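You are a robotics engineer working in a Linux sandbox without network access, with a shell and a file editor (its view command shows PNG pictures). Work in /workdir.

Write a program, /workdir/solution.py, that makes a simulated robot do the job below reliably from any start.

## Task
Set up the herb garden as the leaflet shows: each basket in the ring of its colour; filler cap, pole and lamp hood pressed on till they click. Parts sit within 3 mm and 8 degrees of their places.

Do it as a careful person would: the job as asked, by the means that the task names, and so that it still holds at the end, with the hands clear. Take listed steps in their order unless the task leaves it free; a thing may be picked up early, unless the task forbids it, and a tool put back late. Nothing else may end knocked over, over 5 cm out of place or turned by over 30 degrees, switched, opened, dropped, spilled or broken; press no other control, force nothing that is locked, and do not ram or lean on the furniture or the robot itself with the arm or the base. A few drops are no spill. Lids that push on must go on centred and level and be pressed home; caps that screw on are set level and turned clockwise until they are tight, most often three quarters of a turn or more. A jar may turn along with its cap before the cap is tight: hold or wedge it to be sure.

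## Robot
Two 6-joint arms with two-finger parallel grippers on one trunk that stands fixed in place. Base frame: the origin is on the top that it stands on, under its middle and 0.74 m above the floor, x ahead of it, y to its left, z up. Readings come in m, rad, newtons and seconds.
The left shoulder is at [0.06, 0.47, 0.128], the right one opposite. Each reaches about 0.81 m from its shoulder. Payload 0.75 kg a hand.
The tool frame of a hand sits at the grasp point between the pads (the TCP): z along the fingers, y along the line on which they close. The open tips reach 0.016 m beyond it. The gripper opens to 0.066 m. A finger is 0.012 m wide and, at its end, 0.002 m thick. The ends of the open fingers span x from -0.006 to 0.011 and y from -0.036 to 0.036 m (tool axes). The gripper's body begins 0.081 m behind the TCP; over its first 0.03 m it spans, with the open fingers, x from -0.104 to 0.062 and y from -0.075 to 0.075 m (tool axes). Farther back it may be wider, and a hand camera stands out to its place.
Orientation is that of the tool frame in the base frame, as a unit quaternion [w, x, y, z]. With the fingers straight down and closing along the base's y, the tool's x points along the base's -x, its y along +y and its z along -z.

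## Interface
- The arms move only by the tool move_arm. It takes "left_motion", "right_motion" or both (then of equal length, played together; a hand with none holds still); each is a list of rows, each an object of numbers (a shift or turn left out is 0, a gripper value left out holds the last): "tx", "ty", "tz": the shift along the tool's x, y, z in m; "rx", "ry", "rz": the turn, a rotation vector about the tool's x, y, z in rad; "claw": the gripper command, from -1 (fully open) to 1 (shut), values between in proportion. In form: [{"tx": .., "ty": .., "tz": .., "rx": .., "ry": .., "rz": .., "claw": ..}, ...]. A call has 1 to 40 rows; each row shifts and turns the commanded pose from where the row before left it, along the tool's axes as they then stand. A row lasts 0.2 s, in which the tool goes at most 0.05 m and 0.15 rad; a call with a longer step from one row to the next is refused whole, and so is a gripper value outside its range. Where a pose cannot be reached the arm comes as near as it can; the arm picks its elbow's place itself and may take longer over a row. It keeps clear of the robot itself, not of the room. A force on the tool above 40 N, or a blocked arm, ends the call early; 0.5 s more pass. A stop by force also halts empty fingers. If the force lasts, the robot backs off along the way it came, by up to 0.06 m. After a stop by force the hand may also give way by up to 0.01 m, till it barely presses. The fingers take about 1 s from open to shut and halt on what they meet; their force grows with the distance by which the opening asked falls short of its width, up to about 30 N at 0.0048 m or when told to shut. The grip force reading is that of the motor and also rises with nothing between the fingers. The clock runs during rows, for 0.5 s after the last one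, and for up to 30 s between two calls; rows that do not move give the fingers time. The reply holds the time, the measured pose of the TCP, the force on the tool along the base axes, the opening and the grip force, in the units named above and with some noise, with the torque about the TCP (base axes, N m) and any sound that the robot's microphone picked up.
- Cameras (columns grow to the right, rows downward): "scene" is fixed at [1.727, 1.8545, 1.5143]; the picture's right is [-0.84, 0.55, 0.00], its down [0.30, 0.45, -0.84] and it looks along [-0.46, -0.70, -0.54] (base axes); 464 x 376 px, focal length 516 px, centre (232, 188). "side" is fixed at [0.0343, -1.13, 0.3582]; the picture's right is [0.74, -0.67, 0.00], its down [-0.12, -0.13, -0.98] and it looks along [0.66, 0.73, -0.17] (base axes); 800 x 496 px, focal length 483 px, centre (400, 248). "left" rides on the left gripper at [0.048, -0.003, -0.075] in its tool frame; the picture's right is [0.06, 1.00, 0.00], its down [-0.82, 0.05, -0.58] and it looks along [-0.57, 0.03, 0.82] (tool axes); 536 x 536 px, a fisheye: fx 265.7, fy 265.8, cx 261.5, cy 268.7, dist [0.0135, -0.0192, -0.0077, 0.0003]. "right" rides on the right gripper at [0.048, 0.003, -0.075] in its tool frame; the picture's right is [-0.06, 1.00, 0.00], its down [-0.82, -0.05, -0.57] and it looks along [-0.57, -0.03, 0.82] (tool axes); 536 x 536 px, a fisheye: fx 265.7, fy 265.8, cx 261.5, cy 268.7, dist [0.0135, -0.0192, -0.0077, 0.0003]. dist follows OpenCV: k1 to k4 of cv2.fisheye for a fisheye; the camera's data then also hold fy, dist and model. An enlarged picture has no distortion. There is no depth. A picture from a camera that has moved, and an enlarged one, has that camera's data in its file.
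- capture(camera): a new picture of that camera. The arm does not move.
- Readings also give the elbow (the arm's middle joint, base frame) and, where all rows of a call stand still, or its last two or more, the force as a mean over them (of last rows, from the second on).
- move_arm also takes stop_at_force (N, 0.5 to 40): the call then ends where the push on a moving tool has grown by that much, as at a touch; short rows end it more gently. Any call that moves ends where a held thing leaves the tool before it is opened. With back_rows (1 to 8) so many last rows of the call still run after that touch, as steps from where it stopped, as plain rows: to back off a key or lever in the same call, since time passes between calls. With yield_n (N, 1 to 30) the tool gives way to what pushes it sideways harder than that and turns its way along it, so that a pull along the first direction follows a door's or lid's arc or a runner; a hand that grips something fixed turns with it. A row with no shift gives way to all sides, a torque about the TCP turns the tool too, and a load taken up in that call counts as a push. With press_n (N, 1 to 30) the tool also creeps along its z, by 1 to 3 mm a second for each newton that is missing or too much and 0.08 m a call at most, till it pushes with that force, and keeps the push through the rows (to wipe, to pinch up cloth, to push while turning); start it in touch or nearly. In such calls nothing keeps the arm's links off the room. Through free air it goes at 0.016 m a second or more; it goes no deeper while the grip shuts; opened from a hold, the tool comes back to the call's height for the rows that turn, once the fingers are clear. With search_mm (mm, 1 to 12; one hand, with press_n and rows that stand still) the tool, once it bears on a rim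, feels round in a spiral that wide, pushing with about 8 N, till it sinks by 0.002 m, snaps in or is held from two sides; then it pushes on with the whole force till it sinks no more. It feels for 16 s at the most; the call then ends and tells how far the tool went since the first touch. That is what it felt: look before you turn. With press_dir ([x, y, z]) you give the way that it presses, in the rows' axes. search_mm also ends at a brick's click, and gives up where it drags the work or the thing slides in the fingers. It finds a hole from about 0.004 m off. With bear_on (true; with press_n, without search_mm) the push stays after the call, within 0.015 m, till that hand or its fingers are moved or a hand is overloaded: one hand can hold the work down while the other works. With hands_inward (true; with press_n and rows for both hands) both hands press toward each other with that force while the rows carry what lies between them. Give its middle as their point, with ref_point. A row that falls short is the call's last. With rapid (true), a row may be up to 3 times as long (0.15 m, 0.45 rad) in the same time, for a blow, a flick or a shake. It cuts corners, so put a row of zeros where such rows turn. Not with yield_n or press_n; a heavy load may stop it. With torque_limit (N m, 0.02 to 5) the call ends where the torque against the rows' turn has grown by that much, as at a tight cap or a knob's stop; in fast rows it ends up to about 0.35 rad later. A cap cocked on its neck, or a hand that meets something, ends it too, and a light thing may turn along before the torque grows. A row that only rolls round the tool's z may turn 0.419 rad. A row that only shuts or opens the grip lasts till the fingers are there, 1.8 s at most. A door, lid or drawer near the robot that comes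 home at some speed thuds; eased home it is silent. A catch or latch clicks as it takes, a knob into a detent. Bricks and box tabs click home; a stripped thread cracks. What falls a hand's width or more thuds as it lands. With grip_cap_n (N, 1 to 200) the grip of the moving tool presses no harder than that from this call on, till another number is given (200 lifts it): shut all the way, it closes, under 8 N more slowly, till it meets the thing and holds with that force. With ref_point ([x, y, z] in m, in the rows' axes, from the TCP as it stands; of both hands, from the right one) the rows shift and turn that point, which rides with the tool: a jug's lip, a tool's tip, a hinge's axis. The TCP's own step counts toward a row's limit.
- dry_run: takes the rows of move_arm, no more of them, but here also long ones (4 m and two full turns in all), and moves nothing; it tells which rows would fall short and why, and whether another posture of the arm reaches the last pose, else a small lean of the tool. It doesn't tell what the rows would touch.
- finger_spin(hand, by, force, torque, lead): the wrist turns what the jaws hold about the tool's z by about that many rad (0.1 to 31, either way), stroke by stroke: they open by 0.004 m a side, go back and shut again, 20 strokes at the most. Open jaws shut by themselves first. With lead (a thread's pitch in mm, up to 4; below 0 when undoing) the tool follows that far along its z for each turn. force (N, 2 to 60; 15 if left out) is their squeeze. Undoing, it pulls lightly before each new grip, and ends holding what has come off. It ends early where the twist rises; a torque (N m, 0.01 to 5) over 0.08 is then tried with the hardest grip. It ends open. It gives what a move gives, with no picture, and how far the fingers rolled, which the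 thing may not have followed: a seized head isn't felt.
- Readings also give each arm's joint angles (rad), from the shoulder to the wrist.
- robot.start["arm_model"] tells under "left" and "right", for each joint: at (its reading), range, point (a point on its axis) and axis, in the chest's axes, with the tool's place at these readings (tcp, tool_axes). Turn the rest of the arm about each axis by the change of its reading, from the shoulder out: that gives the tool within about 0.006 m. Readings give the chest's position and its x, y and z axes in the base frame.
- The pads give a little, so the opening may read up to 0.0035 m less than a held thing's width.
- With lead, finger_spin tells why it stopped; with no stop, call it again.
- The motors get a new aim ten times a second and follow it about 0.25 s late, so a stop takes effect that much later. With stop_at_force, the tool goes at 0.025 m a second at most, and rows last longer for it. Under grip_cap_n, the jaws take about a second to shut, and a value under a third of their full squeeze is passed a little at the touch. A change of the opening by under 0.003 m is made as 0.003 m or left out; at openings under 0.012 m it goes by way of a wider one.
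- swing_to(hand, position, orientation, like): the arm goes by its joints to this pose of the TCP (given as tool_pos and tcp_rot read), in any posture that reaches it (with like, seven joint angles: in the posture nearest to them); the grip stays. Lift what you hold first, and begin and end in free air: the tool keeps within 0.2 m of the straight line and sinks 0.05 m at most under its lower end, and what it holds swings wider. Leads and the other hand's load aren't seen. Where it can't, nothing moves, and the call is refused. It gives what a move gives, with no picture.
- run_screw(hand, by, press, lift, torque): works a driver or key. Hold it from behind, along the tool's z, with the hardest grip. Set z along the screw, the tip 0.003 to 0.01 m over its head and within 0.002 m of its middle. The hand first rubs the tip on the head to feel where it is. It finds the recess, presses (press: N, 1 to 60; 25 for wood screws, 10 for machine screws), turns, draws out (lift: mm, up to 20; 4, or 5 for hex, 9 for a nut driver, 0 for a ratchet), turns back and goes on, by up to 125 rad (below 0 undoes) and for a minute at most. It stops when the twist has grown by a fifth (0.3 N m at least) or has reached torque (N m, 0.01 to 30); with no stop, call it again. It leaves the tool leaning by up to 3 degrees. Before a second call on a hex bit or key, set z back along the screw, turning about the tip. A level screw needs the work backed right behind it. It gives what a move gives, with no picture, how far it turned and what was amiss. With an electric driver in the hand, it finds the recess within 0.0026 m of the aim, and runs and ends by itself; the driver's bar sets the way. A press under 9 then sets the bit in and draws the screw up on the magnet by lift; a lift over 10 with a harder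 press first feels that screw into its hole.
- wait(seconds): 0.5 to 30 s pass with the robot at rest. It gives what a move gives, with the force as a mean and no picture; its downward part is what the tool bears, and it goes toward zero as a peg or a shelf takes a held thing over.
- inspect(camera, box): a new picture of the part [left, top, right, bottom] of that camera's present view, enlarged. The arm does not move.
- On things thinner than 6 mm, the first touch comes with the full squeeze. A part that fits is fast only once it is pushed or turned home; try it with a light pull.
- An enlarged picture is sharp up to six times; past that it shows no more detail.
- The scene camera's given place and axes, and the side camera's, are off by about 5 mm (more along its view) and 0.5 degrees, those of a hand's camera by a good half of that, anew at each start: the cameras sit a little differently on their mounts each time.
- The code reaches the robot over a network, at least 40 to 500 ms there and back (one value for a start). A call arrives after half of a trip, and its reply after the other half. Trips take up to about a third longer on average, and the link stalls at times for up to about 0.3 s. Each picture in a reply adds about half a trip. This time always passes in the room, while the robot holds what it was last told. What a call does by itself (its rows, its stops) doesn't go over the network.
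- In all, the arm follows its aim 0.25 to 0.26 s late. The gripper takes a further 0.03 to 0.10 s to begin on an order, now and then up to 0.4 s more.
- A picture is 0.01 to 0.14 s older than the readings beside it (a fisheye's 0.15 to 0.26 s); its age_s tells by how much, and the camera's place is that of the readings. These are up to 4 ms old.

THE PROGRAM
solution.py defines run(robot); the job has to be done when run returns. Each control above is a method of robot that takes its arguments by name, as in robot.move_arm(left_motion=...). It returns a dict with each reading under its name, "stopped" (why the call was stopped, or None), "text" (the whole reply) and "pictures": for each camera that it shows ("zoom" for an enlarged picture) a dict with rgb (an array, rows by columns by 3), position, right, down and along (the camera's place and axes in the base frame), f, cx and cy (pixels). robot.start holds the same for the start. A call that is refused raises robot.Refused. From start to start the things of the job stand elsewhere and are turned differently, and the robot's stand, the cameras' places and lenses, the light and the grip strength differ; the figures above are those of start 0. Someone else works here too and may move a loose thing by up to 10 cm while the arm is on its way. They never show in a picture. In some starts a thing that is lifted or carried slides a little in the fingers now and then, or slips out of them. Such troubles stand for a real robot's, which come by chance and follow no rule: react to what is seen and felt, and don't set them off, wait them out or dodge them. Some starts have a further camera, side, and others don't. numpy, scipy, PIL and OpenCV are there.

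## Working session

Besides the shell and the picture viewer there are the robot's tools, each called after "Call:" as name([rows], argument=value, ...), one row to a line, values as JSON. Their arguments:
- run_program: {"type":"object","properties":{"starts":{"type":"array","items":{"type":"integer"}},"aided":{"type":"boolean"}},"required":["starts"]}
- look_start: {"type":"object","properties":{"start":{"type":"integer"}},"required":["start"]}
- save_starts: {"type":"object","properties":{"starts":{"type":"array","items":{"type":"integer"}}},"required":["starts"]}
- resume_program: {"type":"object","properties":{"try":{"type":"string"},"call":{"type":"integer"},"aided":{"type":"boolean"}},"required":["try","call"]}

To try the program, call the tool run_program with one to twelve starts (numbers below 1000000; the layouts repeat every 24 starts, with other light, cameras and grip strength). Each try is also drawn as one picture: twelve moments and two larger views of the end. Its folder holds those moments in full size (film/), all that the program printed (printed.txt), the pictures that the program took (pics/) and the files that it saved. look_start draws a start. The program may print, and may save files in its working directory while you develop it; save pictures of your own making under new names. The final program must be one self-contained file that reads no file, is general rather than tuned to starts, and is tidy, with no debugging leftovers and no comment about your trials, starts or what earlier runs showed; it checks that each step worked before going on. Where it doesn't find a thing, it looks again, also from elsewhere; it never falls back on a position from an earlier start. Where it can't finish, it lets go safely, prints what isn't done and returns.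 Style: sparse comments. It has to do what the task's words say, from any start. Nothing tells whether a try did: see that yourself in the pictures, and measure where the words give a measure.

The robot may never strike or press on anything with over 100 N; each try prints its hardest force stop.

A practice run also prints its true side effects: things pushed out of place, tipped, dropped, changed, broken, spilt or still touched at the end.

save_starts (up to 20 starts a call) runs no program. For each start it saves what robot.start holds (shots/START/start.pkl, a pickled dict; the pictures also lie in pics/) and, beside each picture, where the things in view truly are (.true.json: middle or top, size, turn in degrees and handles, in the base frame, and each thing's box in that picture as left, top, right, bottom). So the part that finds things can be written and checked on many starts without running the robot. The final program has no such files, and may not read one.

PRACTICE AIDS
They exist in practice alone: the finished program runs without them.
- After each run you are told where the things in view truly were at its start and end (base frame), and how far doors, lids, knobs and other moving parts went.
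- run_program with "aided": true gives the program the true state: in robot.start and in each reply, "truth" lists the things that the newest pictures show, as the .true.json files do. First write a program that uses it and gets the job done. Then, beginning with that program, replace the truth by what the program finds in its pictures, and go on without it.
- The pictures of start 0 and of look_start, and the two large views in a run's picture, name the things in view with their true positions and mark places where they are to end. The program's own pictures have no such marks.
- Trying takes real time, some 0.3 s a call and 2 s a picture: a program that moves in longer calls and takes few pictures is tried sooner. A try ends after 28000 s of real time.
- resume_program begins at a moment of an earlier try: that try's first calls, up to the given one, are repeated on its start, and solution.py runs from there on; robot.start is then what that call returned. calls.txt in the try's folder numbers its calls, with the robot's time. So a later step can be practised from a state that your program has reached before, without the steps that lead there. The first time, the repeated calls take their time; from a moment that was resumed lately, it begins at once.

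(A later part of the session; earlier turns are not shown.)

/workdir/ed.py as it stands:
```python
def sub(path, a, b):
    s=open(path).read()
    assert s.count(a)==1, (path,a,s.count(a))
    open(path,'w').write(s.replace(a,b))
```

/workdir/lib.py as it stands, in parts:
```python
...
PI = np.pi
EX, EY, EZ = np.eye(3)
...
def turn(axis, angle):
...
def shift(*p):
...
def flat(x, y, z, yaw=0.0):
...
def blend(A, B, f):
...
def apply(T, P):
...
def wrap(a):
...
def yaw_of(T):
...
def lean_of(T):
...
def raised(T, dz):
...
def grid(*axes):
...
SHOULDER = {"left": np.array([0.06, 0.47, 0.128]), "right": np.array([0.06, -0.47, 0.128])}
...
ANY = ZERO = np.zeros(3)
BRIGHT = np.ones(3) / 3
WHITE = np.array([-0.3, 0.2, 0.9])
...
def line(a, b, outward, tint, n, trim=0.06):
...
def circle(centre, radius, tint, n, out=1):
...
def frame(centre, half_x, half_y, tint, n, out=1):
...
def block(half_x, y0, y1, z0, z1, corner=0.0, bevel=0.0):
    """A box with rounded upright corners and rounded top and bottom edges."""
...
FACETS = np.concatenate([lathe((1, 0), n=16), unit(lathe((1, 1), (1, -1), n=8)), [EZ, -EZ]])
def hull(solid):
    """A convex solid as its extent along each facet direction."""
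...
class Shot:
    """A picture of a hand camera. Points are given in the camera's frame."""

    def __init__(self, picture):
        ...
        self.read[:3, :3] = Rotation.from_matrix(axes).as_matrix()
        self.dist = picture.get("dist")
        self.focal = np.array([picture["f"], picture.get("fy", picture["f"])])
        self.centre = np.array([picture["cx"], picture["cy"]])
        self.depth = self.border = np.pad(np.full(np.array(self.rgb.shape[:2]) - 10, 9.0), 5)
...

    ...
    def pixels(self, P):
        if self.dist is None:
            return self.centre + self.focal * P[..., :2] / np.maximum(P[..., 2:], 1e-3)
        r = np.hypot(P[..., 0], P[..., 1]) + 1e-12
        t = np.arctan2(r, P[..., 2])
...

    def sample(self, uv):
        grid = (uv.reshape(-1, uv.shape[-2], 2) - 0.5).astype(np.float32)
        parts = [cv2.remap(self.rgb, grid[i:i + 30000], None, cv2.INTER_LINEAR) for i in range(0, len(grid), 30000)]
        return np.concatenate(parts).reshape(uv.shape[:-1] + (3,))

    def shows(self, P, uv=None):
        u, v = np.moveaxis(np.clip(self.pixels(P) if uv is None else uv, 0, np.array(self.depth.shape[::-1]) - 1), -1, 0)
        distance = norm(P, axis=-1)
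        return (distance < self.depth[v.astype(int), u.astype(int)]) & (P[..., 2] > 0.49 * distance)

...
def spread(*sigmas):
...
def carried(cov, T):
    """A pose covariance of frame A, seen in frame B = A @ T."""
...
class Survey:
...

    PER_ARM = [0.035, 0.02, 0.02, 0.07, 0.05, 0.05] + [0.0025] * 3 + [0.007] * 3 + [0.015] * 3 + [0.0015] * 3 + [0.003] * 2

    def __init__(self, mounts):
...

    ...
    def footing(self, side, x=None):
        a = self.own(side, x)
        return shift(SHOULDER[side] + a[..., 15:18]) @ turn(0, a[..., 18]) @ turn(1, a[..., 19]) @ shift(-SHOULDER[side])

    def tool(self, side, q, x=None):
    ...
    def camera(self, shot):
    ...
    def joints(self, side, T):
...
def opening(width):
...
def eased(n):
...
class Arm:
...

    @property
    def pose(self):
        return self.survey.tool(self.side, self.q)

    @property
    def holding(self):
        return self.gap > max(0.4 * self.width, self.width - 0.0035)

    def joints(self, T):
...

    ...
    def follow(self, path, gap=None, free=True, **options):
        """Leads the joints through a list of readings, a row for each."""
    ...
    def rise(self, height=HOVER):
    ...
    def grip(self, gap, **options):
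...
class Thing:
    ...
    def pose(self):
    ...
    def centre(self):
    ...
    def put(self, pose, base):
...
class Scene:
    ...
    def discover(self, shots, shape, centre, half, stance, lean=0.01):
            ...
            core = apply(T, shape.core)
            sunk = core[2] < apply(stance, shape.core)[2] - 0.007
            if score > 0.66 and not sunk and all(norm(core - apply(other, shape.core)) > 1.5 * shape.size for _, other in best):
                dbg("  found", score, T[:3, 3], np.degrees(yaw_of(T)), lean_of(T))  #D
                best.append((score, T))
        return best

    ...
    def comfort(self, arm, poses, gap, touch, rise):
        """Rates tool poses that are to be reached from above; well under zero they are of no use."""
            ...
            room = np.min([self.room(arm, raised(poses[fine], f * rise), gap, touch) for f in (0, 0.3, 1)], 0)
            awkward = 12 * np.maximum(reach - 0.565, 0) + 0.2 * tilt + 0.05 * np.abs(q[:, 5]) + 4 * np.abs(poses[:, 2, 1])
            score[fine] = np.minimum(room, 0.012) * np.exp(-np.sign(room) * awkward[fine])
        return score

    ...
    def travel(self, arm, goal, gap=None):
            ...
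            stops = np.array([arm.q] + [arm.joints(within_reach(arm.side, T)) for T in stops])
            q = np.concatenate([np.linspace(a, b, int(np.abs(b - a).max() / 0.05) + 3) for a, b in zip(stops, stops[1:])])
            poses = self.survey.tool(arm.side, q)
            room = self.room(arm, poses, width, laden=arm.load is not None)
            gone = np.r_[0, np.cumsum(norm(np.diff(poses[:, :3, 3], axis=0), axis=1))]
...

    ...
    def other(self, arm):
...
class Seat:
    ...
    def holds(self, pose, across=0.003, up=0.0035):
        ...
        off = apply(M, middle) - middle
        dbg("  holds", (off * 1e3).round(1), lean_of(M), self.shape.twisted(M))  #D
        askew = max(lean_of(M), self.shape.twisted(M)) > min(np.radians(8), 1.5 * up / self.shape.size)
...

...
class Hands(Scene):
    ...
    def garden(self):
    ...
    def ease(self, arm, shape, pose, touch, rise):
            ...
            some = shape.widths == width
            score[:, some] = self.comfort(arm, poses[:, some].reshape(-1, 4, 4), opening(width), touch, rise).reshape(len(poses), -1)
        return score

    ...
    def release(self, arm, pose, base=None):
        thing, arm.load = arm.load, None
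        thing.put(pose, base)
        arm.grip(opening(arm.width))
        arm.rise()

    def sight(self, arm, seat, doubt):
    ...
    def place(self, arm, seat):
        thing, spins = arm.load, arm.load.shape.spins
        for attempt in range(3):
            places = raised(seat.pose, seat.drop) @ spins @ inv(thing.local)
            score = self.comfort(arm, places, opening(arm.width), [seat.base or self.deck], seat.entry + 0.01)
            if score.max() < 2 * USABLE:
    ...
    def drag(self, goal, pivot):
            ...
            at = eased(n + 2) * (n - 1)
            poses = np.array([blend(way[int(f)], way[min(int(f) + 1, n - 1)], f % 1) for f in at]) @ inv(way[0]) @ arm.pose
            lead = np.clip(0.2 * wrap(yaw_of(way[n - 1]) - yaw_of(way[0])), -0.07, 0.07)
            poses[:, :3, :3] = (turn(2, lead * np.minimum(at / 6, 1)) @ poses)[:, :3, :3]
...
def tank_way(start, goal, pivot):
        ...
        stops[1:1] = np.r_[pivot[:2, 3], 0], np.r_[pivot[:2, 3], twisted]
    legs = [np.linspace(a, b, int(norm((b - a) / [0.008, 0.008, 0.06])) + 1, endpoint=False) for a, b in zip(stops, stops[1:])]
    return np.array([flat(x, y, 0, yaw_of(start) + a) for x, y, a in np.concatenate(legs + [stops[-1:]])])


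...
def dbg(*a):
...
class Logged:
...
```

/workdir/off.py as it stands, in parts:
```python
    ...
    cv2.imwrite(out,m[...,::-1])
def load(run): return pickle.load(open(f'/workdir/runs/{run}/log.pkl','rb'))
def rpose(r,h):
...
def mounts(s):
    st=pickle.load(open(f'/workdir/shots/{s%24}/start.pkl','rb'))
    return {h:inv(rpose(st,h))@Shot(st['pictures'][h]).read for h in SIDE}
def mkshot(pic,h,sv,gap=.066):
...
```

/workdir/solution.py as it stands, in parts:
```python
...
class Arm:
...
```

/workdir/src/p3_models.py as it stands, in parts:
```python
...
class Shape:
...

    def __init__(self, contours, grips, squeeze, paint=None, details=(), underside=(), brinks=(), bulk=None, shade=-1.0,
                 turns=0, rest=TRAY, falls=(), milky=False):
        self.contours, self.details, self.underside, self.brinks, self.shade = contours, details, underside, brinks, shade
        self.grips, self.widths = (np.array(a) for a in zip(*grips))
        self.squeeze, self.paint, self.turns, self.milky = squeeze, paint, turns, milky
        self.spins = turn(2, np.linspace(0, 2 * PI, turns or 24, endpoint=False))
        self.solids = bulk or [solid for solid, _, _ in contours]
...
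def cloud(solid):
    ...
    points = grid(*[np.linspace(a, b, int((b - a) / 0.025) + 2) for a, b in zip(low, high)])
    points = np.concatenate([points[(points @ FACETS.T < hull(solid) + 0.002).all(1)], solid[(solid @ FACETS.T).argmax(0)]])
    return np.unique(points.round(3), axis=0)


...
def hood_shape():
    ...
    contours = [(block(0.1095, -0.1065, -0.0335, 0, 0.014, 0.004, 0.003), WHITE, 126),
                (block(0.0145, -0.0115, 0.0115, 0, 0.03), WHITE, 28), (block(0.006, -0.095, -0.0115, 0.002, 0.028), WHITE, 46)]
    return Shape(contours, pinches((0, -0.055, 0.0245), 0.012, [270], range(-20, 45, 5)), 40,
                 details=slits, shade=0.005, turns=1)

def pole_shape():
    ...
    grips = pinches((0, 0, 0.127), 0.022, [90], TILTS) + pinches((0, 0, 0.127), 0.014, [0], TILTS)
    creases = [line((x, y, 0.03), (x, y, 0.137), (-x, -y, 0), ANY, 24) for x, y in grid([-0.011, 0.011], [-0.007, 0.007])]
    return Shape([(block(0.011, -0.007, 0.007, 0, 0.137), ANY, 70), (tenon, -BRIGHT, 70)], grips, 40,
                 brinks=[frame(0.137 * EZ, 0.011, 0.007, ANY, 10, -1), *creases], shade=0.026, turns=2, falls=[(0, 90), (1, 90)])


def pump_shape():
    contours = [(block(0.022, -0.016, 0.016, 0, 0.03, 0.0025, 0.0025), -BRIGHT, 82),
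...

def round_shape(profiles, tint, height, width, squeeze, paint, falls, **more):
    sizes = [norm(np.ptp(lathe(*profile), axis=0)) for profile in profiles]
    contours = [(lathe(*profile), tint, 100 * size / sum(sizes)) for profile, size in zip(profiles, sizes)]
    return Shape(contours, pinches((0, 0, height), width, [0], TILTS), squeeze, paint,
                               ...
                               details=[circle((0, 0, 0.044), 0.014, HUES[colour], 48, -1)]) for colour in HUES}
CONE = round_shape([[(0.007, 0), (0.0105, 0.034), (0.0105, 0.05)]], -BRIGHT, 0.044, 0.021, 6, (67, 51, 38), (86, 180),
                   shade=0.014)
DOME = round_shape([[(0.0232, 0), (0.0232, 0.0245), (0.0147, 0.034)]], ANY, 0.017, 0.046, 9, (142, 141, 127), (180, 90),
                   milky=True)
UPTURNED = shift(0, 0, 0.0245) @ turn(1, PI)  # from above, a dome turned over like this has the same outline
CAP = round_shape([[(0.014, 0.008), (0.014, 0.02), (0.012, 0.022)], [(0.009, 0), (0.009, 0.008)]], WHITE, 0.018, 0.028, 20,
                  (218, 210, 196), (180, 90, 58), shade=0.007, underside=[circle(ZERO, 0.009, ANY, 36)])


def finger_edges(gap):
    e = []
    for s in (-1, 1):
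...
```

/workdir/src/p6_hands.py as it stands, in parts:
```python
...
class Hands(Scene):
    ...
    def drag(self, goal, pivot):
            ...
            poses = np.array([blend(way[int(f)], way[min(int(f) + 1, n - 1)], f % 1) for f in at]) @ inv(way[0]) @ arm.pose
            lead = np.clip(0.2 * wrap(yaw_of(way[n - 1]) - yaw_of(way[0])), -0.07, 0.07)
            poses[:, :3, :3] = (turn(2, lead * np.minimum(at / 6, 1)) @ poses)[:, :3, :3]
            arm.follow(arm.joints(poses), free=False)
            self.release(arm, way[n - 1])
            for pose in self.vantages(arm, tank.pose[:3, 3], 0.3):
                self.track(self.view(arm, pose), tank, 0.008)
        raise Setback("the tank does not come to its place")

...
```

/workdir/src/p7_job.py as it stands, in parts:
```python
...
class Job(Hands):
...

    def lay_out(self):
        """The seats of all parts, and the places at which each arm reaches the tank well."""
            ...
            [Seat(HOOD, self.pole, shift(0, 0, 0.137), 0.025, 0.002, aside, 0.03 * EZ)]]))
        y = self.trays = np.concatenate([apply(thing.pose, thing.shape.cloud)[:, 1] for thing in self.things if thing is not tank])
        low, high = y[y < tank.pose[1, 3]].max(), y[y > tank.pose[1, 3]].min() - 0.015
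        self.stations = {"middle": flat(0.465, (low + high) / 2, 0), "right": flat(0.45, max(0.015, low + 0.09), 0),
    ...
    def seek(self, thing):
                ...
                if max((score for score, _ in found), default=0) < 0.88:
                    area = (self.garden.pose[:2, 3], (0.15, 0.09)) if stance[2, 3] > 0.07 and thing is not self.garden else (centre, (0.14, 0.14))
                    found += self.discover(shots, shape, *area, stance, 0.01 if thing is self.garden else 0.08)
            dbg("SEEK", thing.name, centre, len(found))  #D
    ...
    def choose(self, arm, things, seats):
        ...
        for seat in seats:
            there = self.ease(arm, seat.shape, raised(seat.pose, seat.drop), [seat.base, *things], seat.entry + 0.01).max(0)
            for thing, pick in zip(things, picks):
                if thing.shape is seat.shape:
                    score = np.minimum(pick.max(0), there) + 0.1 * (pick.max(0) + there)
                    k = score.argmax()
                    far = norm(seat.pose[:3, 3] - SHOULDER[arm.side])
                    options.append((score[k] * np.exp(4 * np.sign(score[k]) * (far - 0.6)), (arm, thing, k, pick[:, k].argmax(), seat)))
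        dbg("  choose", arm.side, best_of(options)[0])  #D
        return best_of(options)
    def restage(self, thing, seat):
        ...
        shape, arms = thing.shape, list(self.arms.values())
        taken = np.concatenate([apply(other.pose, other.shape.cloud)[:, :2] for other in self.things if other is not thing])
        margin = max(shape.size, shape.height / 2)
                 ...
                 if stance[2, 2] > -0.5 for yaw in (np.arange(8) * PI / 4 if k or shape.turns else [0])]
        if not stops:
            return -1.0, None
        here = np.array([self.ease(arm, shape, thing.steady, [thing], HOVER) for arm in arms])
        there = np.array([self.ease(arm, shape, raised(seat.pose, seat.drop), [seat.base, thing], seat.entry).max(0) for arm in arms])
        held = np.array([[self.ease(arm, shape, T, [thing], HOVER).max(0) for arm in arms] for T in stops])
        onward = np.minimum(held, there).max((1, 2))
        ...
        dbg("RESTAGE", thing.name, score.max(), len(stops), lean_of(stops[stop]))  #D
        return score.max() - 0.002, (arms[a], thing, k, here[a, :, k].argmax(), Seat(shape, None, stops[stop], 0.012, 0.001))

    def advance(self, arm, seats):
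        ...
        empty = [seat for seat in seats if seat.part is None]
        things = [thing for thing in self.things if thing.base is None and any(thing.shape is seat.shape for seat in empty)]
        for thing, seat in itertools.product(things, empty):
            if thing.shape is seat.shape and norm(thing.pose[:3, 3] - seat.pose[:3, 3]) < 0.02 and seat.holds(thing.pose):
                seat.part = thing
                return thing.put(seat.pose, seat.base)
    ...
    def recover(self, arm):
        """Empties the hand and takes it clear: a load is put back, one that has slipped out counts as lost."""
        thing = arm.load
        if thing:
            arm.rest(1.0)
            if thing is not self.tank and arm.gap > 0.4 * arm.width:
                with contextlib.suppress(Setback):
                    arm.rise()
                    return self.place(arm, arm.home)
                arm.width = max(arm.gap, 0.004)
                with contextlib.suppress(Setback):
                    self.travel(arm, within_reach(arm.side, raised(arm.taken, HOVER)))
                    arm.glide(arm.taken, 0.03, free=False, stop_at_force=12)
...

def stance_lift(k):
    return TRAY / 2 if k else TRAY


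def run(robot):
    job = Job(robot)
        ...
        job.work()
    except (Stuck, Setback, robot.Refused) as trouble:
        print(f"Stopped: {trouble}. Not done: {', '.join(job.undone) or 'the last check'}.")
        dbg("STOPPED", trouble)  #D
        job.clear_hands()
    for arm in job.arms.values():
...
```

```bash
cd /workdir; export OMP_NUM_THREADS=1; python3 - <<'E'
from ed import sub
sub('src/p6_hands.py','''            lead = np.clip(0.2 * wrap(yaw_of(way[n - 1]) - yaw_of(way[0])), -0.07, 0.07)
            poses[:, :3, :3] = (turn(2, lead * np.minimum(at / 6, 1)) @ poses)[:, :3, :3]
            arm.follow(arm.joints(poses), free=False)
''','''            lead = np.clip(0.2 * wrap(yaw_of(way[n - 1]) - yaw_of(way[0])), -0.07, 0.07)
            poses[:, :3, :3] = (turn(2, lead * np.minimum(at / 6, 1)) @ poses)[:, :3, :3]
            path = arm.joints(poses)
            arm.follow(path, free=False)
            lag = np.clip(path[-1] - arm.q, -0.04, 0.04)
            arm.follow(path[-1] + 0.8 * eased(4)[:, None] * lag, free=False)
''')
E
python3 - <<'E'
import off,glob,numpy as np,cv2
ims=[]
for s in range(32,44):
    if s==42: continue
    L=off.load(f'017_start{s}');n=len(L)-1
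    while L[n][0]!='capture': n-=1
    p=list(L[n][2]['pictures'].values())[0];im=cv2.imdecode(p['rgb'],1)[::-1,::-1].copy()
    im=cv2.resize(im[130:530,68:468],(480,480),interpolation=cv2.INTER_CUBIC);cv2.putText(im,str(s),(4,20),0,.7,(255,255,0),2);ims.append(im)
off.show(ims,4)
E
```

```text
(no output)
```

View /tmp/m.png

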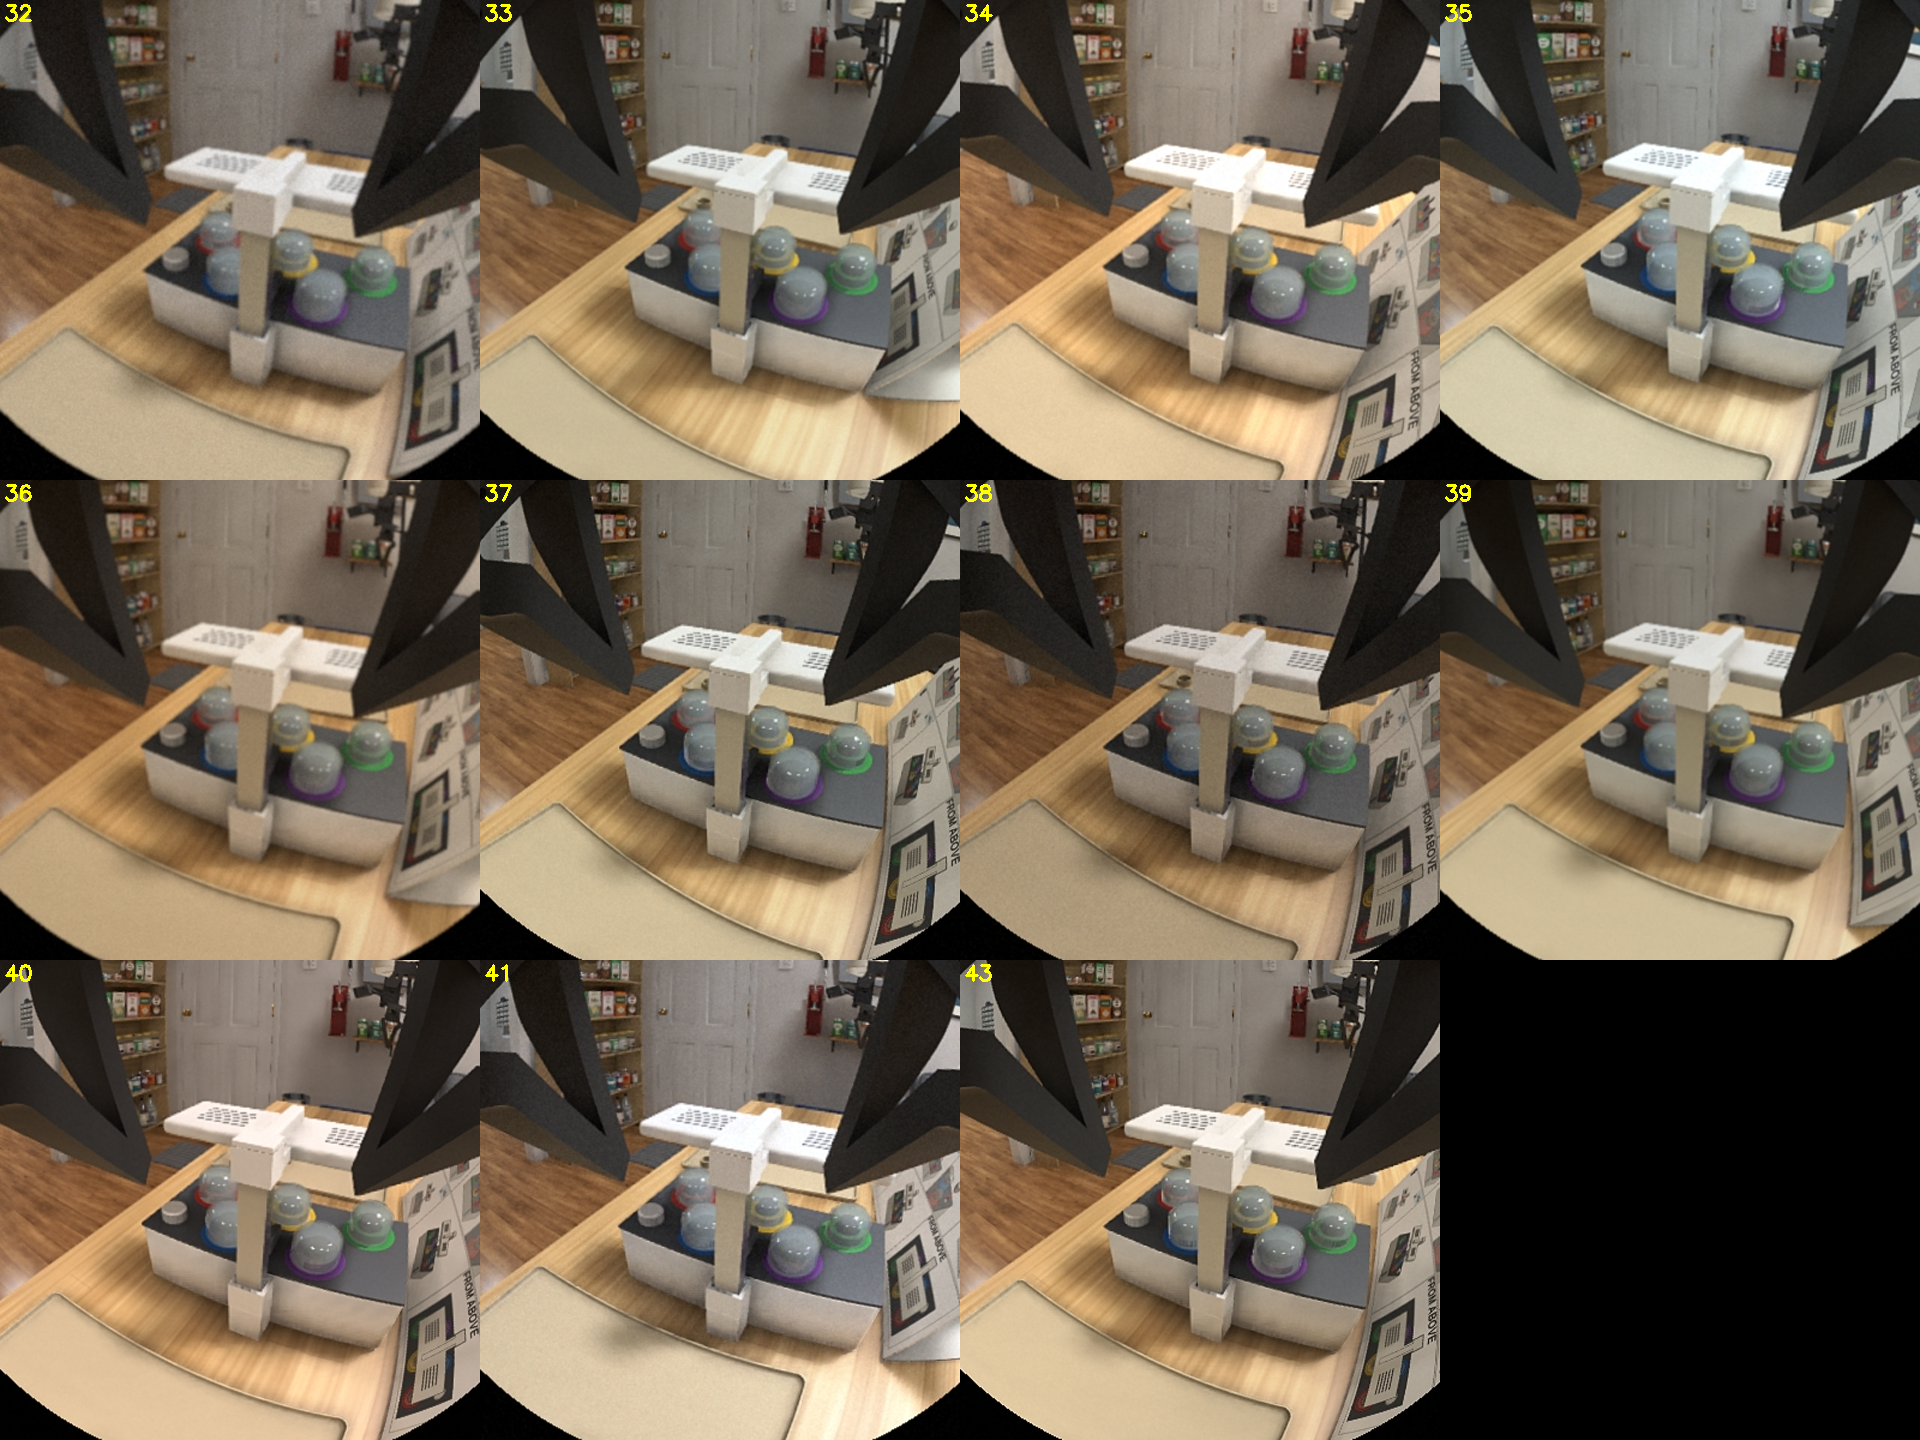

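```bash
cd /workdir; cat src/p1_geom.py; cat build.py drops.py; awk 'length>120 && !/#D$/ {print FILENAME":"FNR": "length}' src/*.py; python3 -m pyflakes --version; python3 -m pylint --version; python3 -m flake8 --version
```

```text
"""Sets up the herb garden: pump, deck, baskets, cones, domes, filler cap, pole, hood.

The hand cameras do all the finding. Parts are located by fitting their outlines,
and the same fits calibrate both arms. Poses are 4x4 matrices, in metres.
"""
import contextlib
import copy
import itertools

import cv2
import numpy as np
from scipy.spatial.transform import Rotation

PI = np.pi
EX, EY, EZ = np.eye(3)


# ---------------------------------------------------------------- poses

def turn(axis, angle):
    angle = np.asarray(angle, float)
    i, j = (axis + 1) % 3, (axis + 2) % 3
    T = np.zeros(angle.shape + (4, 4)) + np.eye(4)
    T[..., i, i] = T[..., j, j] = np.cos(angle)
    T[..., j, i] = np.sin(angle)
    T[..., i, j] = -np.sin(angle)
    return T


def shift(*p):
    p = np.asarray(p if len(p) == 3 else p[0], float)
    T = np.zeros(p.shape[:-1] + (4, 4)) + np.eye(4)
    T[..., :3, 3] = p
    return T


def flat(x, y, z, yaw=0.0):
    return shift(x, y, z) @ turn(2, yaw)


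def twist(v):
    v = np.asarray(v, float)
    T = shift(v[..., :3])
    T[..., :3, :3] = Rotation.from_rotvec(v[..., 3:].reshape(-1, 3).copy()).as_matrix().reshape(T.shape[:-2] + (3, 3))
    return T


def untwist(T):
    w = Rotation.from_matrix(T[..., :3, :3].reshape(-1, 3, 3)).as_rotvec()
    return np.concatenate([T[..., :3, 3], w.reshape(T.shape[:-2] + (3,))], -1)


def blend(A, B, f):
    return A @ twist(f * untwist(inv(A) @ B))


inv = np.linalg.inv
norm = np.linalg.norm


def apply(T, P):
    return np.asarray(P, float) @ np.swapaxes(T[..., :3, :3], -1, -2) + (T[..., None, :3, 3] if T.ndim > 2 else T[:3, 3])


def unit(v):
    return v / (norm(v, axis=-1, keepdims=True) + 1e-12)


def wrap(a):
    return (a + PI) % (2 * PI) - PI


def yaw_of(T):
    return np.arctan2(T[..., 1, 0] - T[..., 0, 1], T[..., 0, 0] + T[..., 1, 1])


def lean_of(T):
    return np.arccos(np.clip(T[..., 2, 2], -1, 1))


def levelled(T, z=None):
    return flat(T[0, 3], T[1, 3], T[2, 3] if z is None else z, yaw_of(T))


def upright(T):
    return lean_of(T) < 0.1


def raised(T, dz):
    return shift(np.multiply.outer(dz, EZ)) @ T


def grid(*axes):
    return np.stack(np.meshgrid(*axes, indexing="ij"), -1).reshape(-1, len(axes))


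def pointing(heading, tilt=0.0):
    """Fingers down, their tips swung out by tilt toward the heading."""
    return turn(2, heading) @ turn(1, PI - tilt)


# ---------------------------------------------------------------- arm geometry

UPPER, FORE, HAND, CRANK = 0.3059, 0.3, 0.1998, 0.196
SIDE = {"left": -1, "right": 1}
SHOULDER = {"left": np.array([0.06, 0.47, 0.128]), "right": np.array([0.06, -0.47, 0.128])}
LOWEST = np.array([-3.0, -1.75, 0.30, -2.9, 0.15, -2.95])
HIGHEST = np.array([3.0, 1.19, 3.0, 2.9, 2.15, 2.95])


def forward(side, q):
    s = SIDE[side]
    a, b, c, d, e, f = np.moveaxis(q, -1, 0)
    return (shift(SHOULDER[side]) @ turn(2, s * a) @ turn(1, b + CRANK) @ shift(0, 0, UPPER) @ turn(1, c - CRANK)
            @ shift(0, 0, FORE) @ turn(2, s * d) @ turn(1, e) @ turn(2, s * f) @ shift(0, 0, HAND))


def wrist_of(side, T):
    return T[..., :3, 3] - HAND * T[..., :3, 2] - SHOULDER[side]


def backward(side, T):
    """Joint angles for a tool pose; out of reach, the arm is stretched toward it."""
    s = SIDE[side]
    x, y, z = np.moveaxis(wrist_of(side, T), -1, 0)
    d = np.clip(np.sqrt(x * x + y * y + z * z), 0.1, UPPER + FORE - 1e-6)
    heading, slope = np.arctan2(y, x), np.arctan2(np.hypot(x, y), z)
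    b = slope - np.arccos((UPPER ** 2 + d * d - FORE ** 2) / (2 * UPPER * d)) - CRANK
    c = slope + np.arccos((FORE ** 2 + d * d - UPPER ** 2) / (2 * FORE * d)) - b
    M = inv(turn(2, heading) @ turn(1, b + c)) @ T
    return np.stack([s * heading, b, c, s * np.arctan2(M[..., 1, 2], M[..., 0, 2]),
                     np.arccos(np.clip(M[..., 2, 2], -1, 1)), s * np.arctan2(M[..., 2, 1], -M[..., 2, 0])], -1)


def elbow_of(side, q):
    upper = turn(2, SIDE[side] * q[..., 0]) @ turn(1, q[..., 1] + CRANK)
    return SHOULDER[side] + UPPER * upper[..., :3, 2]


def levers(q):
    """Horizontal spans of the upper arm, the forearm and the hand."""
    b, c, d, e = (q[..., i] for i in (1, 2, 3, 4))
    hand = np.sin(b + c) * np.cos(e) + np.cos(b + c) * np.sin(e) * np.cos(d)
    return UPPER * np.sin(b + CRANK), FORE * np.sin(b + c), HAND * hand
import glob,sys,re
src=''.join(open(f).read() for f in sorted(glob.glob('/workdir/src/p*.py')))
clean=''.join(l for l in src.splitlines(True) if not l.rstrip().endswith('#D'))
open('/workdir/lib.py','w').write(src+open('/workdir/dev.py').read())
if sys.argv[1:]==['final']: open('/workdir/solution.py','w').write(clean)
elif sys.argv[1:]: open('/workdir/solution.py','w').write(src+''.join(open(f).read() if f.endswith('.py') else '\n'+f+'\n' for f in sys.argv[1:]))


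_grasp, _count = Hands.grasp, {}


def _faulty(self, arm, thing, k, spin=0):
    _grasp(self, arm, thing, k, spin)
    kind = thing.name.split()[-1]
    if "rng" not in _count:
        _count["rng"] = np.random.default_rng(int(abs(LOG.start["left_tool_pos"][0]) * 1e4))
    rng = _count["rng"]
    if thing is self.tank or getattr(thing, "dropped", False) or _count.get(kind, 0) >= DROPS.get(kind, 0) or rng.uniform() > CHANCE:
        return
    _count[kind] = _count.get(kind, 0) + 1
    thing.dropped = True
    h = rng.uniform(*HEIGHT)
    arm.rise(h)
    dbg("INJECT", thing.name, h)
    arm.grip(min(OPEN, arm.width + 0.008))
    arm.grip(0, grip_cap_n=thing.shape.squeeze)


Hands.grasp = _faulty
src/p1_geom.py:62: 121
src/p2_vision.py:135: 121
src/p2_vision.py:284: 123
src/p2_vision.py:306: 121
src/p3_models.py:38: 122
src/p3_models.py:95: 124
src/p3_models.py:127: 127
src/p3_models.py:135: 122
src/p3_models.py:137: 129
src/p3_models.py:170: 123
src/p5_scene.py:105: 128
src/p5_scene.py:191: 122
src/p5_scene.py:218: 122
src/p6_hands.py:74: 138
src/p6_hands.py:76: 134
src/p6_hands.py:90: 133
src/p6_hands.py:262: 123
src/p6_hands.py:282: 127
src/p7_job.py:85: 131
src/p7_job.py:109: 146
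src/p7_job.py:151: 124
src/p7_job.py:157: 136
src/p7_job.py:164: 124
src/p7_job.py:166: 128
src/p7_job.py:169: 122
src/p7_job.py:174: 134
src/p7_job.py:183: 125
src/p7_job.py:188: 124
src/p7_job.py:190: 122
python3.13: No module named pyflakes
python3.13: No module named pylint
python3.13: No module named flake8
```

```bash
cd /workdir; export OMP_NUM_THREADS=1; python3 build.py; cp lib.py /tmp/lib_before.py; python3 - <<'E'
from ed import sub
g,v,m,a,s,h,j=['src/'+f for f in 'p1_geom.py p2_vision.py p3_models.py p4_arm.py p5_scene.py p6_hands.py p7_job.py'.split()]
sub(g,'''EX, EY, EZ = np.eye(3)
''','''EX, EY, EZ = np.eye(3)
inv, norm = np.linalg.inv, np.linalg.norm
''')
sub(g,'''inv = np.linalg.inv
norm = np.linalg.norm


''','')
sub(g,'''    return np.asarray(P, float) @ np.swapaxes(T[..., :3, :3], -1, -2) + (T[..., None, :3, 3] if T.ndim > 2 else T[:3, 3])
''','''    origin = T[..., None, :3, 3] if T.ndim > 2 else T[:3, 3]
    return np.asarray(P, float) @ np.swapaxes(T[..., :3, :3], -1, -2) + origin
''')
sub(v,'''        grid = (uv.reshape(-1, uv.shape[-2], 2) - 0.5).astype(np.float32)
        parts = [cv2.remap(self.rgb, grid[i:i + 30000], None, cv2.INTER_LINEAR) for i in range(0, len(grid), 30000)]
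''','''        at = (uv.reshape(-1, uv.shape[-2], 2) - 0.5).astype(np.float32)
        parts = [cv2.remap(self.rgb, at[i:i + 30000], None, cv2.INTER_LINEAR) for i in range(0, len(at), 30000)]
''')
sub(v,'''        u, v = np.moveaxis(np.clip(self.pixels(P) if uv is None else uv, 0, np.array(self.depth.shape[::-1]) - 1), -1, 0)
''','''        uv = self.pixels(P) if uv is None else uv
        u, v = np.moveaxis(np.clip(uv, 0, np.array(self.depth.shape[::-1]) - 1), -1, 0)
''')
sub(v,'''        self.dist = picture.get("dist")
        self.focal = np.array([picture["f"], picture.get("fy", picture["f"])])
''','''        self.dist, self.focal = picture["dist"], np.array([picture["f"], picture["fy"]])
''')
sub(v,'''        if self.dist is None:
            return self.centre + self.focal * P[..., :2] / np.maximum(P[..., 2:], 1e-3)
''','')
sub(v,'''    """A picture of a hand camera. Points are given in the camera's frame."""''','''    """A picture of a hand's fisheye camera. Points are given in the camera's frame."""''')
sub(v,'''    PER_ARM = [0.035, 0.02, 0.02, 0.07, 0.05, 0.05] + [0.0025] * 3 + [0.007] * 3 + [0.015] * 3 + [0.0015] * 3 + [0.003] * 2
''','''    PER_ARM = ([0.035, 0.02, 0.02, 0.07, 0.05, 0.05]  # joint offsets
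               + [0.0025] * 3 + [0.007] * 3  # camera mount
               + [0.015] * 3  # bending
               + [0.0015] * 3 + [0.003] * 2)  # footing
''')
sub(v,'''        return shift(SHOULDER[side] + a[..., 15:18]) @ turn(0, a[..., 18]) @ turn(1, a[..., 19]) @ shift(-SHOULDER[side])
''','''        tilt = turn(0, a[..., 18]) @ turn(1, a[..., 19])
        return shift(SHOULDER[side] + a[..., 15:18]) @ tilt @ shift(-SHOULDER[side])
''')
sub(m,'''    def __init__(self, contours, grips, squeeze, paint=None, details=(), underside=(), brinks=(), bulk=None, shade=-1.0,
                 turns=0, rest=TRAY, falls=(), milky=False):
        self.contours, self.details, self.underside, self.brinks, self.shade = contours, details, underside, brinks, shade
        self.grips, self.widths = (np.array(a) for a in zip(*grips))
        self.squeeze, self.paint, self.turns, self.milky = squeeze, paint, turns, milky
''','''    def __init__(self, contours, grips, squeeze, paint=None, details=(), underside=(), brinks=(), bulk=None,
                 shade=-1.0, turns=0, rest=TRAY, falls=(), milky=False):
        self.contours, self.details, self.underside, self.brinks = contours, details, underside, brinks
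        self.grips, self.widths = (np.array(a) for a in zip(*grips))
        self.squeeze, self.paint, self.shade, self.turns, self.milky = squeeze, paint, shade, turns, milky
''')
sub(m,'''    points = np.concatenate([points[(points @ FACETS.T < hull(solid) + 0.002).all(1)], solid[(solid @ FACETS.T).argmax(0)]])
    return np.unique(points.round(3), axis=0)
''','''    inner, corners = points[(points @ FACETS.T < hull(solid) + 0.002).all(1)], solid[(solid @ FACETS.T).argmax(0)]
    return np.unique(np.concatenate([inner, corners]).round(3), axis=0)
''')
sub(m,'''                (block(0.0145, -0.0115, 0.0115, 0, 0.03), WHITE, 28), (block(0.006, -0.095, -0.0115, 0.002, 0.028), WHITE, 46)]
''','''                (block(0.0145, -0.0115, 0.0115, 0, 0.03), WHITE, 28),
                (block(0.006, -0.095, -0.0115, 0.002, 0.028), WHITE, 46)]
''')
sub(m,'''    creases = [line((x, y, 0.03), (x, y, 0.137), (-x, -y, 0), ANY, 24) for x, y in grid([-0.011, 0.011], [-0.007, 0.007])]
    return Shape([(block(0.011, -0.007, 0.007, 0, 0.137), ANY, 70), (tenon, -BRIGHT, 70)], grips, 40,
                 brinks=[frame(0.137 * EZ, 0.011, 0.007, ANY, 10, -1), *creases], shade=0.026, turns=2, falls=[(0, 90), (1, 90)])
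''','''    creases = [line((x, y, 0.03), (x, y, 0.137), (-x, -y, 0), ANY, 24)
               for x, y in grid([-0.011, 0.011], [-0.007, 0.007])]
    return Shape([(block(0.011, -0.007, 0.007, 0, 0.137), ANY, 70), (tenon, -BRIGHT, 70)], grips, 40,
                 brinks=[frame(0.137 * EZ, 0.011, 0.007, ANY, 10, -1), *creases], shade=0.026, turns=2,
                 falls=[(0, 90), (1, 90)])
''')
t=open(m).read();i=t.index('CONE = round_shape');k=t.index('def finger_edges')
open(m,'w').write(t[:i]+'''CONE = round_shape([[(0.007, 0), (0.0105, 0.034), (0.0105, 0.05)]], -BRIGHT,
                   0.044, 0.021, 6, (67, 51, 38), (86, 180), shade=0.014)
DOME = round_shape([[(0.0232, 0), (0.0232, 0.0245), (0.0147, 0.034)]], ANY,
                   0.017, 0.046, 9, (142, 141, 127), (180, 90), milky=True)
CAP = round_shape([[(0.014, 0.008), (0.014, 0.02), (0.012, 0.022)], [(0.009, 0), (0.009, 0.008)]], WHITE,
                  0.018, 0.028, 20, (218, 210, 196), (180, 90, 58), shade=0.007,
                  underside=[circle(ZERO, 0.009, ANY, 36)])
UPTURNED = shift(0, 0, 0.0245) @ turn(1, PI)  # from above, a dome turned over like this has the same outline


'''+t[k:])
sub(m,'''def round_shape(profiles, tint, height, width, squeeze, paint, falls, **more):
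''','''def round_shape(profiles, tint, height, width, squeeze, paint, falls, **more):
    """A turned part that is pinched at this height, where it has this width."""
''')
sub(s,'''            sunk = core[2] < apply(stance, shape.core)[2] - 0.007
            if score > 0.66 and not sunk and all(norm(core - apply(other, shape.core)) > 1.5 * shape.size for _, other in best):
''','''            sunk = core[2] < apply(stance, shape.core)[2] - 0.007
            alone = all(norm(core - apply(other, shape.core)) > 1.5 * shape.size for _, other in best)
            if score > 0.66 and alone and not sunk:
''')
sub(s,'''            awkward = 12 * np.maximum(reach - 0.565, 0) + 0.2 * tilt + 0.05 * np.abs(q[:, 5]) + 4 * np.abs(poses[:, 2, 1])
''','''            stretch, roll, slant = np.maximum(reach - 0.565, 0), np.abs(q[:, 5]), np.abs(poses[:, 2, 1])
            awkward = 12 * stretch + 0.2 * tilt + 0.05 * roll + 4 * slant
''')
sub(s,'''            q = np.concatenate([np.linspace(a, b, int(np.abs(b - a).max() / 0.05) + 3) for a, b in zip(stops, stops[1:])])
''','''            q = np.concatenate([np.linspace(a, b, int(np.abs(b - a).max() / 0.05) + 3)
                                for a, b in zip(stops, stops[1:])])
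''')
sub(h,'''        thing = arm.load
        pinched = shift(-PINCH) @ arm.hold
        fit = self.fit(shot, thing.shape, arm.pose @ arm.hold, carried(spread(0.001, 0.0005, 0.0005, 0.015, 0.04, 0.015), pinched), thing)
        if fit.support < 0.8:
            slid = [self.fit(shot, thing.shape, arm.pose @ arm.hold, carried(spread(s, 0.001, s, 0.03, 40 * s, 0.03), pinched), thing)
                    for s in (0.003, 0.007)]
''','''        thing = arm.load

        def within(*play):
            cov = carried(spread(*play), shift(-PINCH) @ arm.hold)
            return self.fit(shot, thing.shape, arm.pose @ arm.hold, cov, thing)

        fit = within(0.001, 0.0005, 0.0005, 0.015, 0.04, 0.015)
        if fit.support < 0.8:
            slid = [within(s, 0.001, s, 0.03, 40 * s, 0.03) for s in (0.003, 0.007)]
''')
sub(h,'''            score[:, some] = self.comfort(arm, poses[:, some].reshape(-1, 4, 4), opening(width), touch, rise).reshape(len(poses), -1)
''','''            rated = self.comfort(arm, poses[:, some].reshape(-1, 4, 4), opening(width), touch, rise)
            score[:, some] = rated.reshape(len(poses), -1)
''')
sub(h,'''        thing.put(pose, base)
        arm.grip(opening(arm.width))
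        arm.rise()
''','''        thing.put(pose, None)
        arm.grip(opening(arm.width))
        arm.rise()
        thing.put(pose, base)
''')
sub(h,'''            poses = np.array([blend(way[int(f)], way[min(int(f) + 1, n - 1)], f % 1) for f in at]) @ inv(way[0]) @ arm.pose
''','''            steps = np.array([blend(way[int(f)], way[min(int(f) + 1, n - 1)], f % 1) for f in at])
            poses = steps @ inv(way[0]) @ arm.pose
''')
sub(h,'''    legs = [np.linspace(a, b, int(norm((b - a) / [0.008, 0.008, 0.06])) + 1, endpoint=False) for a, b in zip(stops, stops[1:])]
''','''    legs = [np.linspace(a, b, int(norm((b - a) / [0.008, 0.008, 0.06])) + 1, endpoint=False)
            for a, b in zip(stops, stops[1:])]
''')
sub(j,'''        y = self.trays = np.concatenate([apply(thing.pose, thing.shape.cloud)[:, 1] for thing in self.things if thing is not tank])
''','''        y = self.trays = self.footprint(tank)[:, 1]
''')
sub(j,'''    def lay_out(self):''','''    def footprint(self, spared):
        """Points of the table that are taken up by the other parts."""
        return np.concatenate([apply(thing.pose, thing.shape.cloud)[:, :2]
                               for thing in self.things if thing is not spared])

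    def lay_out(self):''')
sub(j,'''                    area = (self.garden.pose[:2, 3], (0.15, 0.09)) if stance[2, 3] > 0.07 and thing is not self.garden else (centre, (0.14, 0.14))
''','''                    on_deck = stance[2, 3] > 0.07 and thing is not self.garden
                    area = (self.garden.pose[:2, 3], (0.15, 0.09)) if on_deck else (centre, (0.14, 0.14))
''')
sub(j,'''            there = self.ease(arm, seat.shape, raised(seat.pose, seat.drop), [seat.base, *things], seat.entry + 0.01).max(0)
            for thing, pick in zip(things, picks):
                if thing.shape is seat.shape:
                    score = np.minimum(pick.max(0), there) + 0.1 * (pick.max(0) + there)
                    k = score.argmax()
                    far = norm(seat.pose[:3, 3] - SHOULDER[arm.side])
                    options.append((score[k] * np.exp(4 * np.sign(score[k]) * (far - 0.6)), (arm, thing, k, pick[:, k].argmax(), seat)))
''','''            there = self.ease(arm, seat.shape, seat.loose, [seat.base, *things], seat.entry + 0.01).max(0)
            far = norm(seat.pose[:3, 3] - SHOULDER[arm.side]) - 0.6
            for thing, pick in zip(things, picks):
                if thing.shape is seat.shape:
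                    score = np.minimum(pick.max(0), there) + 0.1 * (pick.max(0) + there)
                    score *= np.exp(4 * np.sign(score) * far)
                    k = score.argmax()
                    options.append((score[k], (arm, thing, k, pick[:, k].argmax(), seat)))
''')
sub(h,'''    @property
    def done(self):''','''    @property
    def loose(self):
        return raised(self.pose, self.drop)

    @property
    def done(self):''')
sub(h,'''            places = raised(seat.pose, seat.drop) @ spins @ inv(thing.local)
''','''            places = seat.loose @ spins @ inv(thing.local)
''')
sub(h,'''        for attempt in range(3):
            places''','''        for _ in range(3):
            places''')
t=open(j).read();i=t.index('        taken = np.concatenate([apply(other.pose');k=t.index('        if not stops:')
open(j,'w').write(t[:i]+'''        taken, margin = self.footprint(thing), max(shape.size, shape.height / 2)
        table = grid(np.arange(0.31 + margin, 0.66 - margin, 0.06), np.arange(margin - 0.58, 0.78 - margin, 0.02))
        spots = [at for at in table
                 if np.abs(self.trays - at[1]).min() > margin + 0.05 and norm(taken - at, axis=1).min() > margin + 0.03]
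        spots.sort(key=lambda at: norm(at - thing.centre[:2]))
        stops = [flat(*at, -TRAY / 2 if k else -TRAY, yaw) @ stance
                 for at in spots[:30:5] for k, stance in enumerate(shape.stances) if stance[2, 2] > -0.5
                 for yaw in (np.arange(8) * PI / 4 if k or shape.turns else [0])]
'''+t[k:])
sub(j,'''def stance_lift(k):
    return TRAY / 2 if k else TRAY


''','')
sub(j,'''        there = np.array([self.ease(arm, shape, raised(seat.pose, seat.drop), [seat.base, thing], seat.entry).max(0) for arm in arms])
''','''        there = np.array([self.ease(arm, shape, seat.loose, [seat.base, thing], seat.entry).max(0) for arm in arms])
''')
sub(j,'''        return score.max() - 0.002, (arms[a], thing, k, here[a, :, k].argmax(), Seat(shape, None, stops[stop], 0.012, 0.001))
''','''        stopover = Seat(shape, None, stops[stop], 0.012, 0.001)
        return score.max() - 0.002, (arms[a], thing, k, here[a, :, k].argmax(), stopover)
''')
sub(j,'''        things = [thing for thing in self.things if thing.base is None and any(thing.shape is seat.shape for seat in empty)]
        for thing, seat in itertools.product(things, empty):
            if thing.shape is seat.shape and norm(thing.pose[:3, 3] - seat.pose[:3, 3]) < 0.02 and seat.holds(thing.pose):
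''','''        wanted = [seat.shape for seat in empty]
        things = [thing for thing in self.things if thing.base is None and thing.shape in wanted]
        for thing, seat in itertools.product(things, empty):
            if thing.shape is seat.shape and seat.holds(thing.pose):
''')
sub(j,'''    except (Stuck, Setback, robot.Refused) as trouble:''','''    except Exception as trouble:''')
sub(j,'''        dbg("STOPPED", trouble)  #D
''','''        dbg("STOPPED", trouble, _tb.format_exc())  #D
''')
sub(h,'''        dbg("  holds", (off * 1e3).round(1), lean_of(M), self.shape.twisted(M))  #D''','''        if norm(off) < .02: dbg("  holds", (off * 1e3).round(1), lean_of(M), self.shape.twisted(M))  #D''')
sub(j,'''            with contextlib.suppress(Setback):
                self.recover(arm)''','''            with contextlib.suppress(Setback, arm.robot.Refused):
                self.recover(arm)''')
E
python3 build.py; awk 'length>120 && !/#D$/ {print FILENAME":"FNR": "length}' src/*.py
cat > b2.py <<'E'
import sys,types,pickle
sys.path.insert(0,'/workdir')
import numpy as np
def go(src,run,upto,nolag=True):
    m=types.ModuleType('m');t=open(src).read()
    t=t.replace("            arm.follow(path[-1] + 0.8 * eased(4)[:, None] * lag, free=False)\n","")
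    exec(compile(t,src,'exec'),m.__dict__)
    m.KEPT=None;m.print=lambda *a:None;m.LOG=m.Logged(None,pickle.load(open(f'/workdir/runs/{run}/log.pkl','rb')),upto)
    try: m.Job(m.LOG).work()
    except m.EndOfLog: pass
    open(f'/tmp/dbg_{run}.txt','w').write('\n'.join(m._out)+'\n')
go('/workdir/lib.py',sys.argv[1],int(sys.argv[2]))
E
(python3 b2.py 017_start42 784 &) ; python3 b2.py 017_start43 2000; sleep 15; diff <(grep -v " holds" /tmp/dbg_017_start43.txt) <(grep -v " holds" runs/017_start43/dbg.txt) | cut -c1-150 | head; diff <(grep -v " holds" /tmp/dbg_017_start42.txt) <(grep -v " holds" runs/017_start42/dbg.txt) | cut -c1-150 | head -30
```

```text
811a812
>  872   travel [0.36 0.46 0.26] -0.005 (0, 0)
672,677c672,905
<  746 CLOSER 0.903 3
<  746 CANDIDATE False [ 0.6618  0.3062  0.0107  0.437  -0.2619]
<  746   choose left 0.00553
<  746 carry left dome [0.6618 0.3062 0.0107] 0.437 grip 20 to [0.392  0.1612 0.0794]
<  747   travel [0.6629 0.3062 0.077 ] 0 (0, 0.04)
<  748 ASTRAY [-0.0526  0.103  -0.1917  0.1571  0.2445  2.7667]
---
>  746 CLOSER 0.73 3
>  746 CANDIDATE True [0.6709 0.3067 0.0345 2.8211 0.414 ]
>  747   travel [0.6531 0.3124 0.1076] -0.005 (0, 0)
>  751   travel [0.6405 0.2949 0.1046] -0.005 (0, 0)
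>  755   travel [0.655  0.3306 0.1046] -0.005 (0, 0)
>  758 CLOSER 0.583 3
>  758 CANDIDATE True [0.679  0.3031 0.0213 1.4658 2.7061]
>  759   travel [0.5526 0.3044 0.1959] -0.005 (0, 0)
>  763   travel [0.5559 0.2702 0.1959] -0.005 (0, 0)
>  767   travel [0.571  0.3606 0.1959] -0.005 (0, 0)
>  770   found 0.68 [0.6664 0.3062 0.0052] -33.4 0.129
>  770   found 0.767 [0.6708 0.3063 0.0324] 1.75 2.8
>  770   found 0.712 [0.6647 0.3187 0.0219] -87.6 1.58
>  770 SEEK dome [0.62   0.3135 0.    ] 4
>  771   travel [0.6562 0.3111 0.1005] -0.005 (0, 0)
>  775   travel [0.6436 0.2936 0.0975] -0.005 (0, 0)
>  779   travel [0.6581 0.3293 0.0975] -0.005 (0, 0)
>  782 CLOSER 0.817 3
>  782 CANDIDATE False [ 0.6719  0.3073  0.0346  2.7553 -0.0717]
>  782   choose left -1.95
>  782   choose right -0.695
>  782 RESTAGE dome 0.00398 54 1.57
```

```bash
cd /workdir; python3 - <<'E'
from ed import sub
sub('drops.py','''    arm.rise(h)
''','''    arm.rise(h)
    arm.glide(shift(*rng.uniform(-ASIDE, ASIDE, 2), 0) @ arm.pose)
''')
E
python3 build.py dev.py drops.py 'DROPS, CHANCE, HEIGHT, ASIDE = dict(dome=1, cap=1, pole=1, basket=1, cone=1), 0.7, (0.035, 0.05), 0.006'; cp solution.py old/018.py; python3 -c "import solution"
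```

```text
(no output)
```

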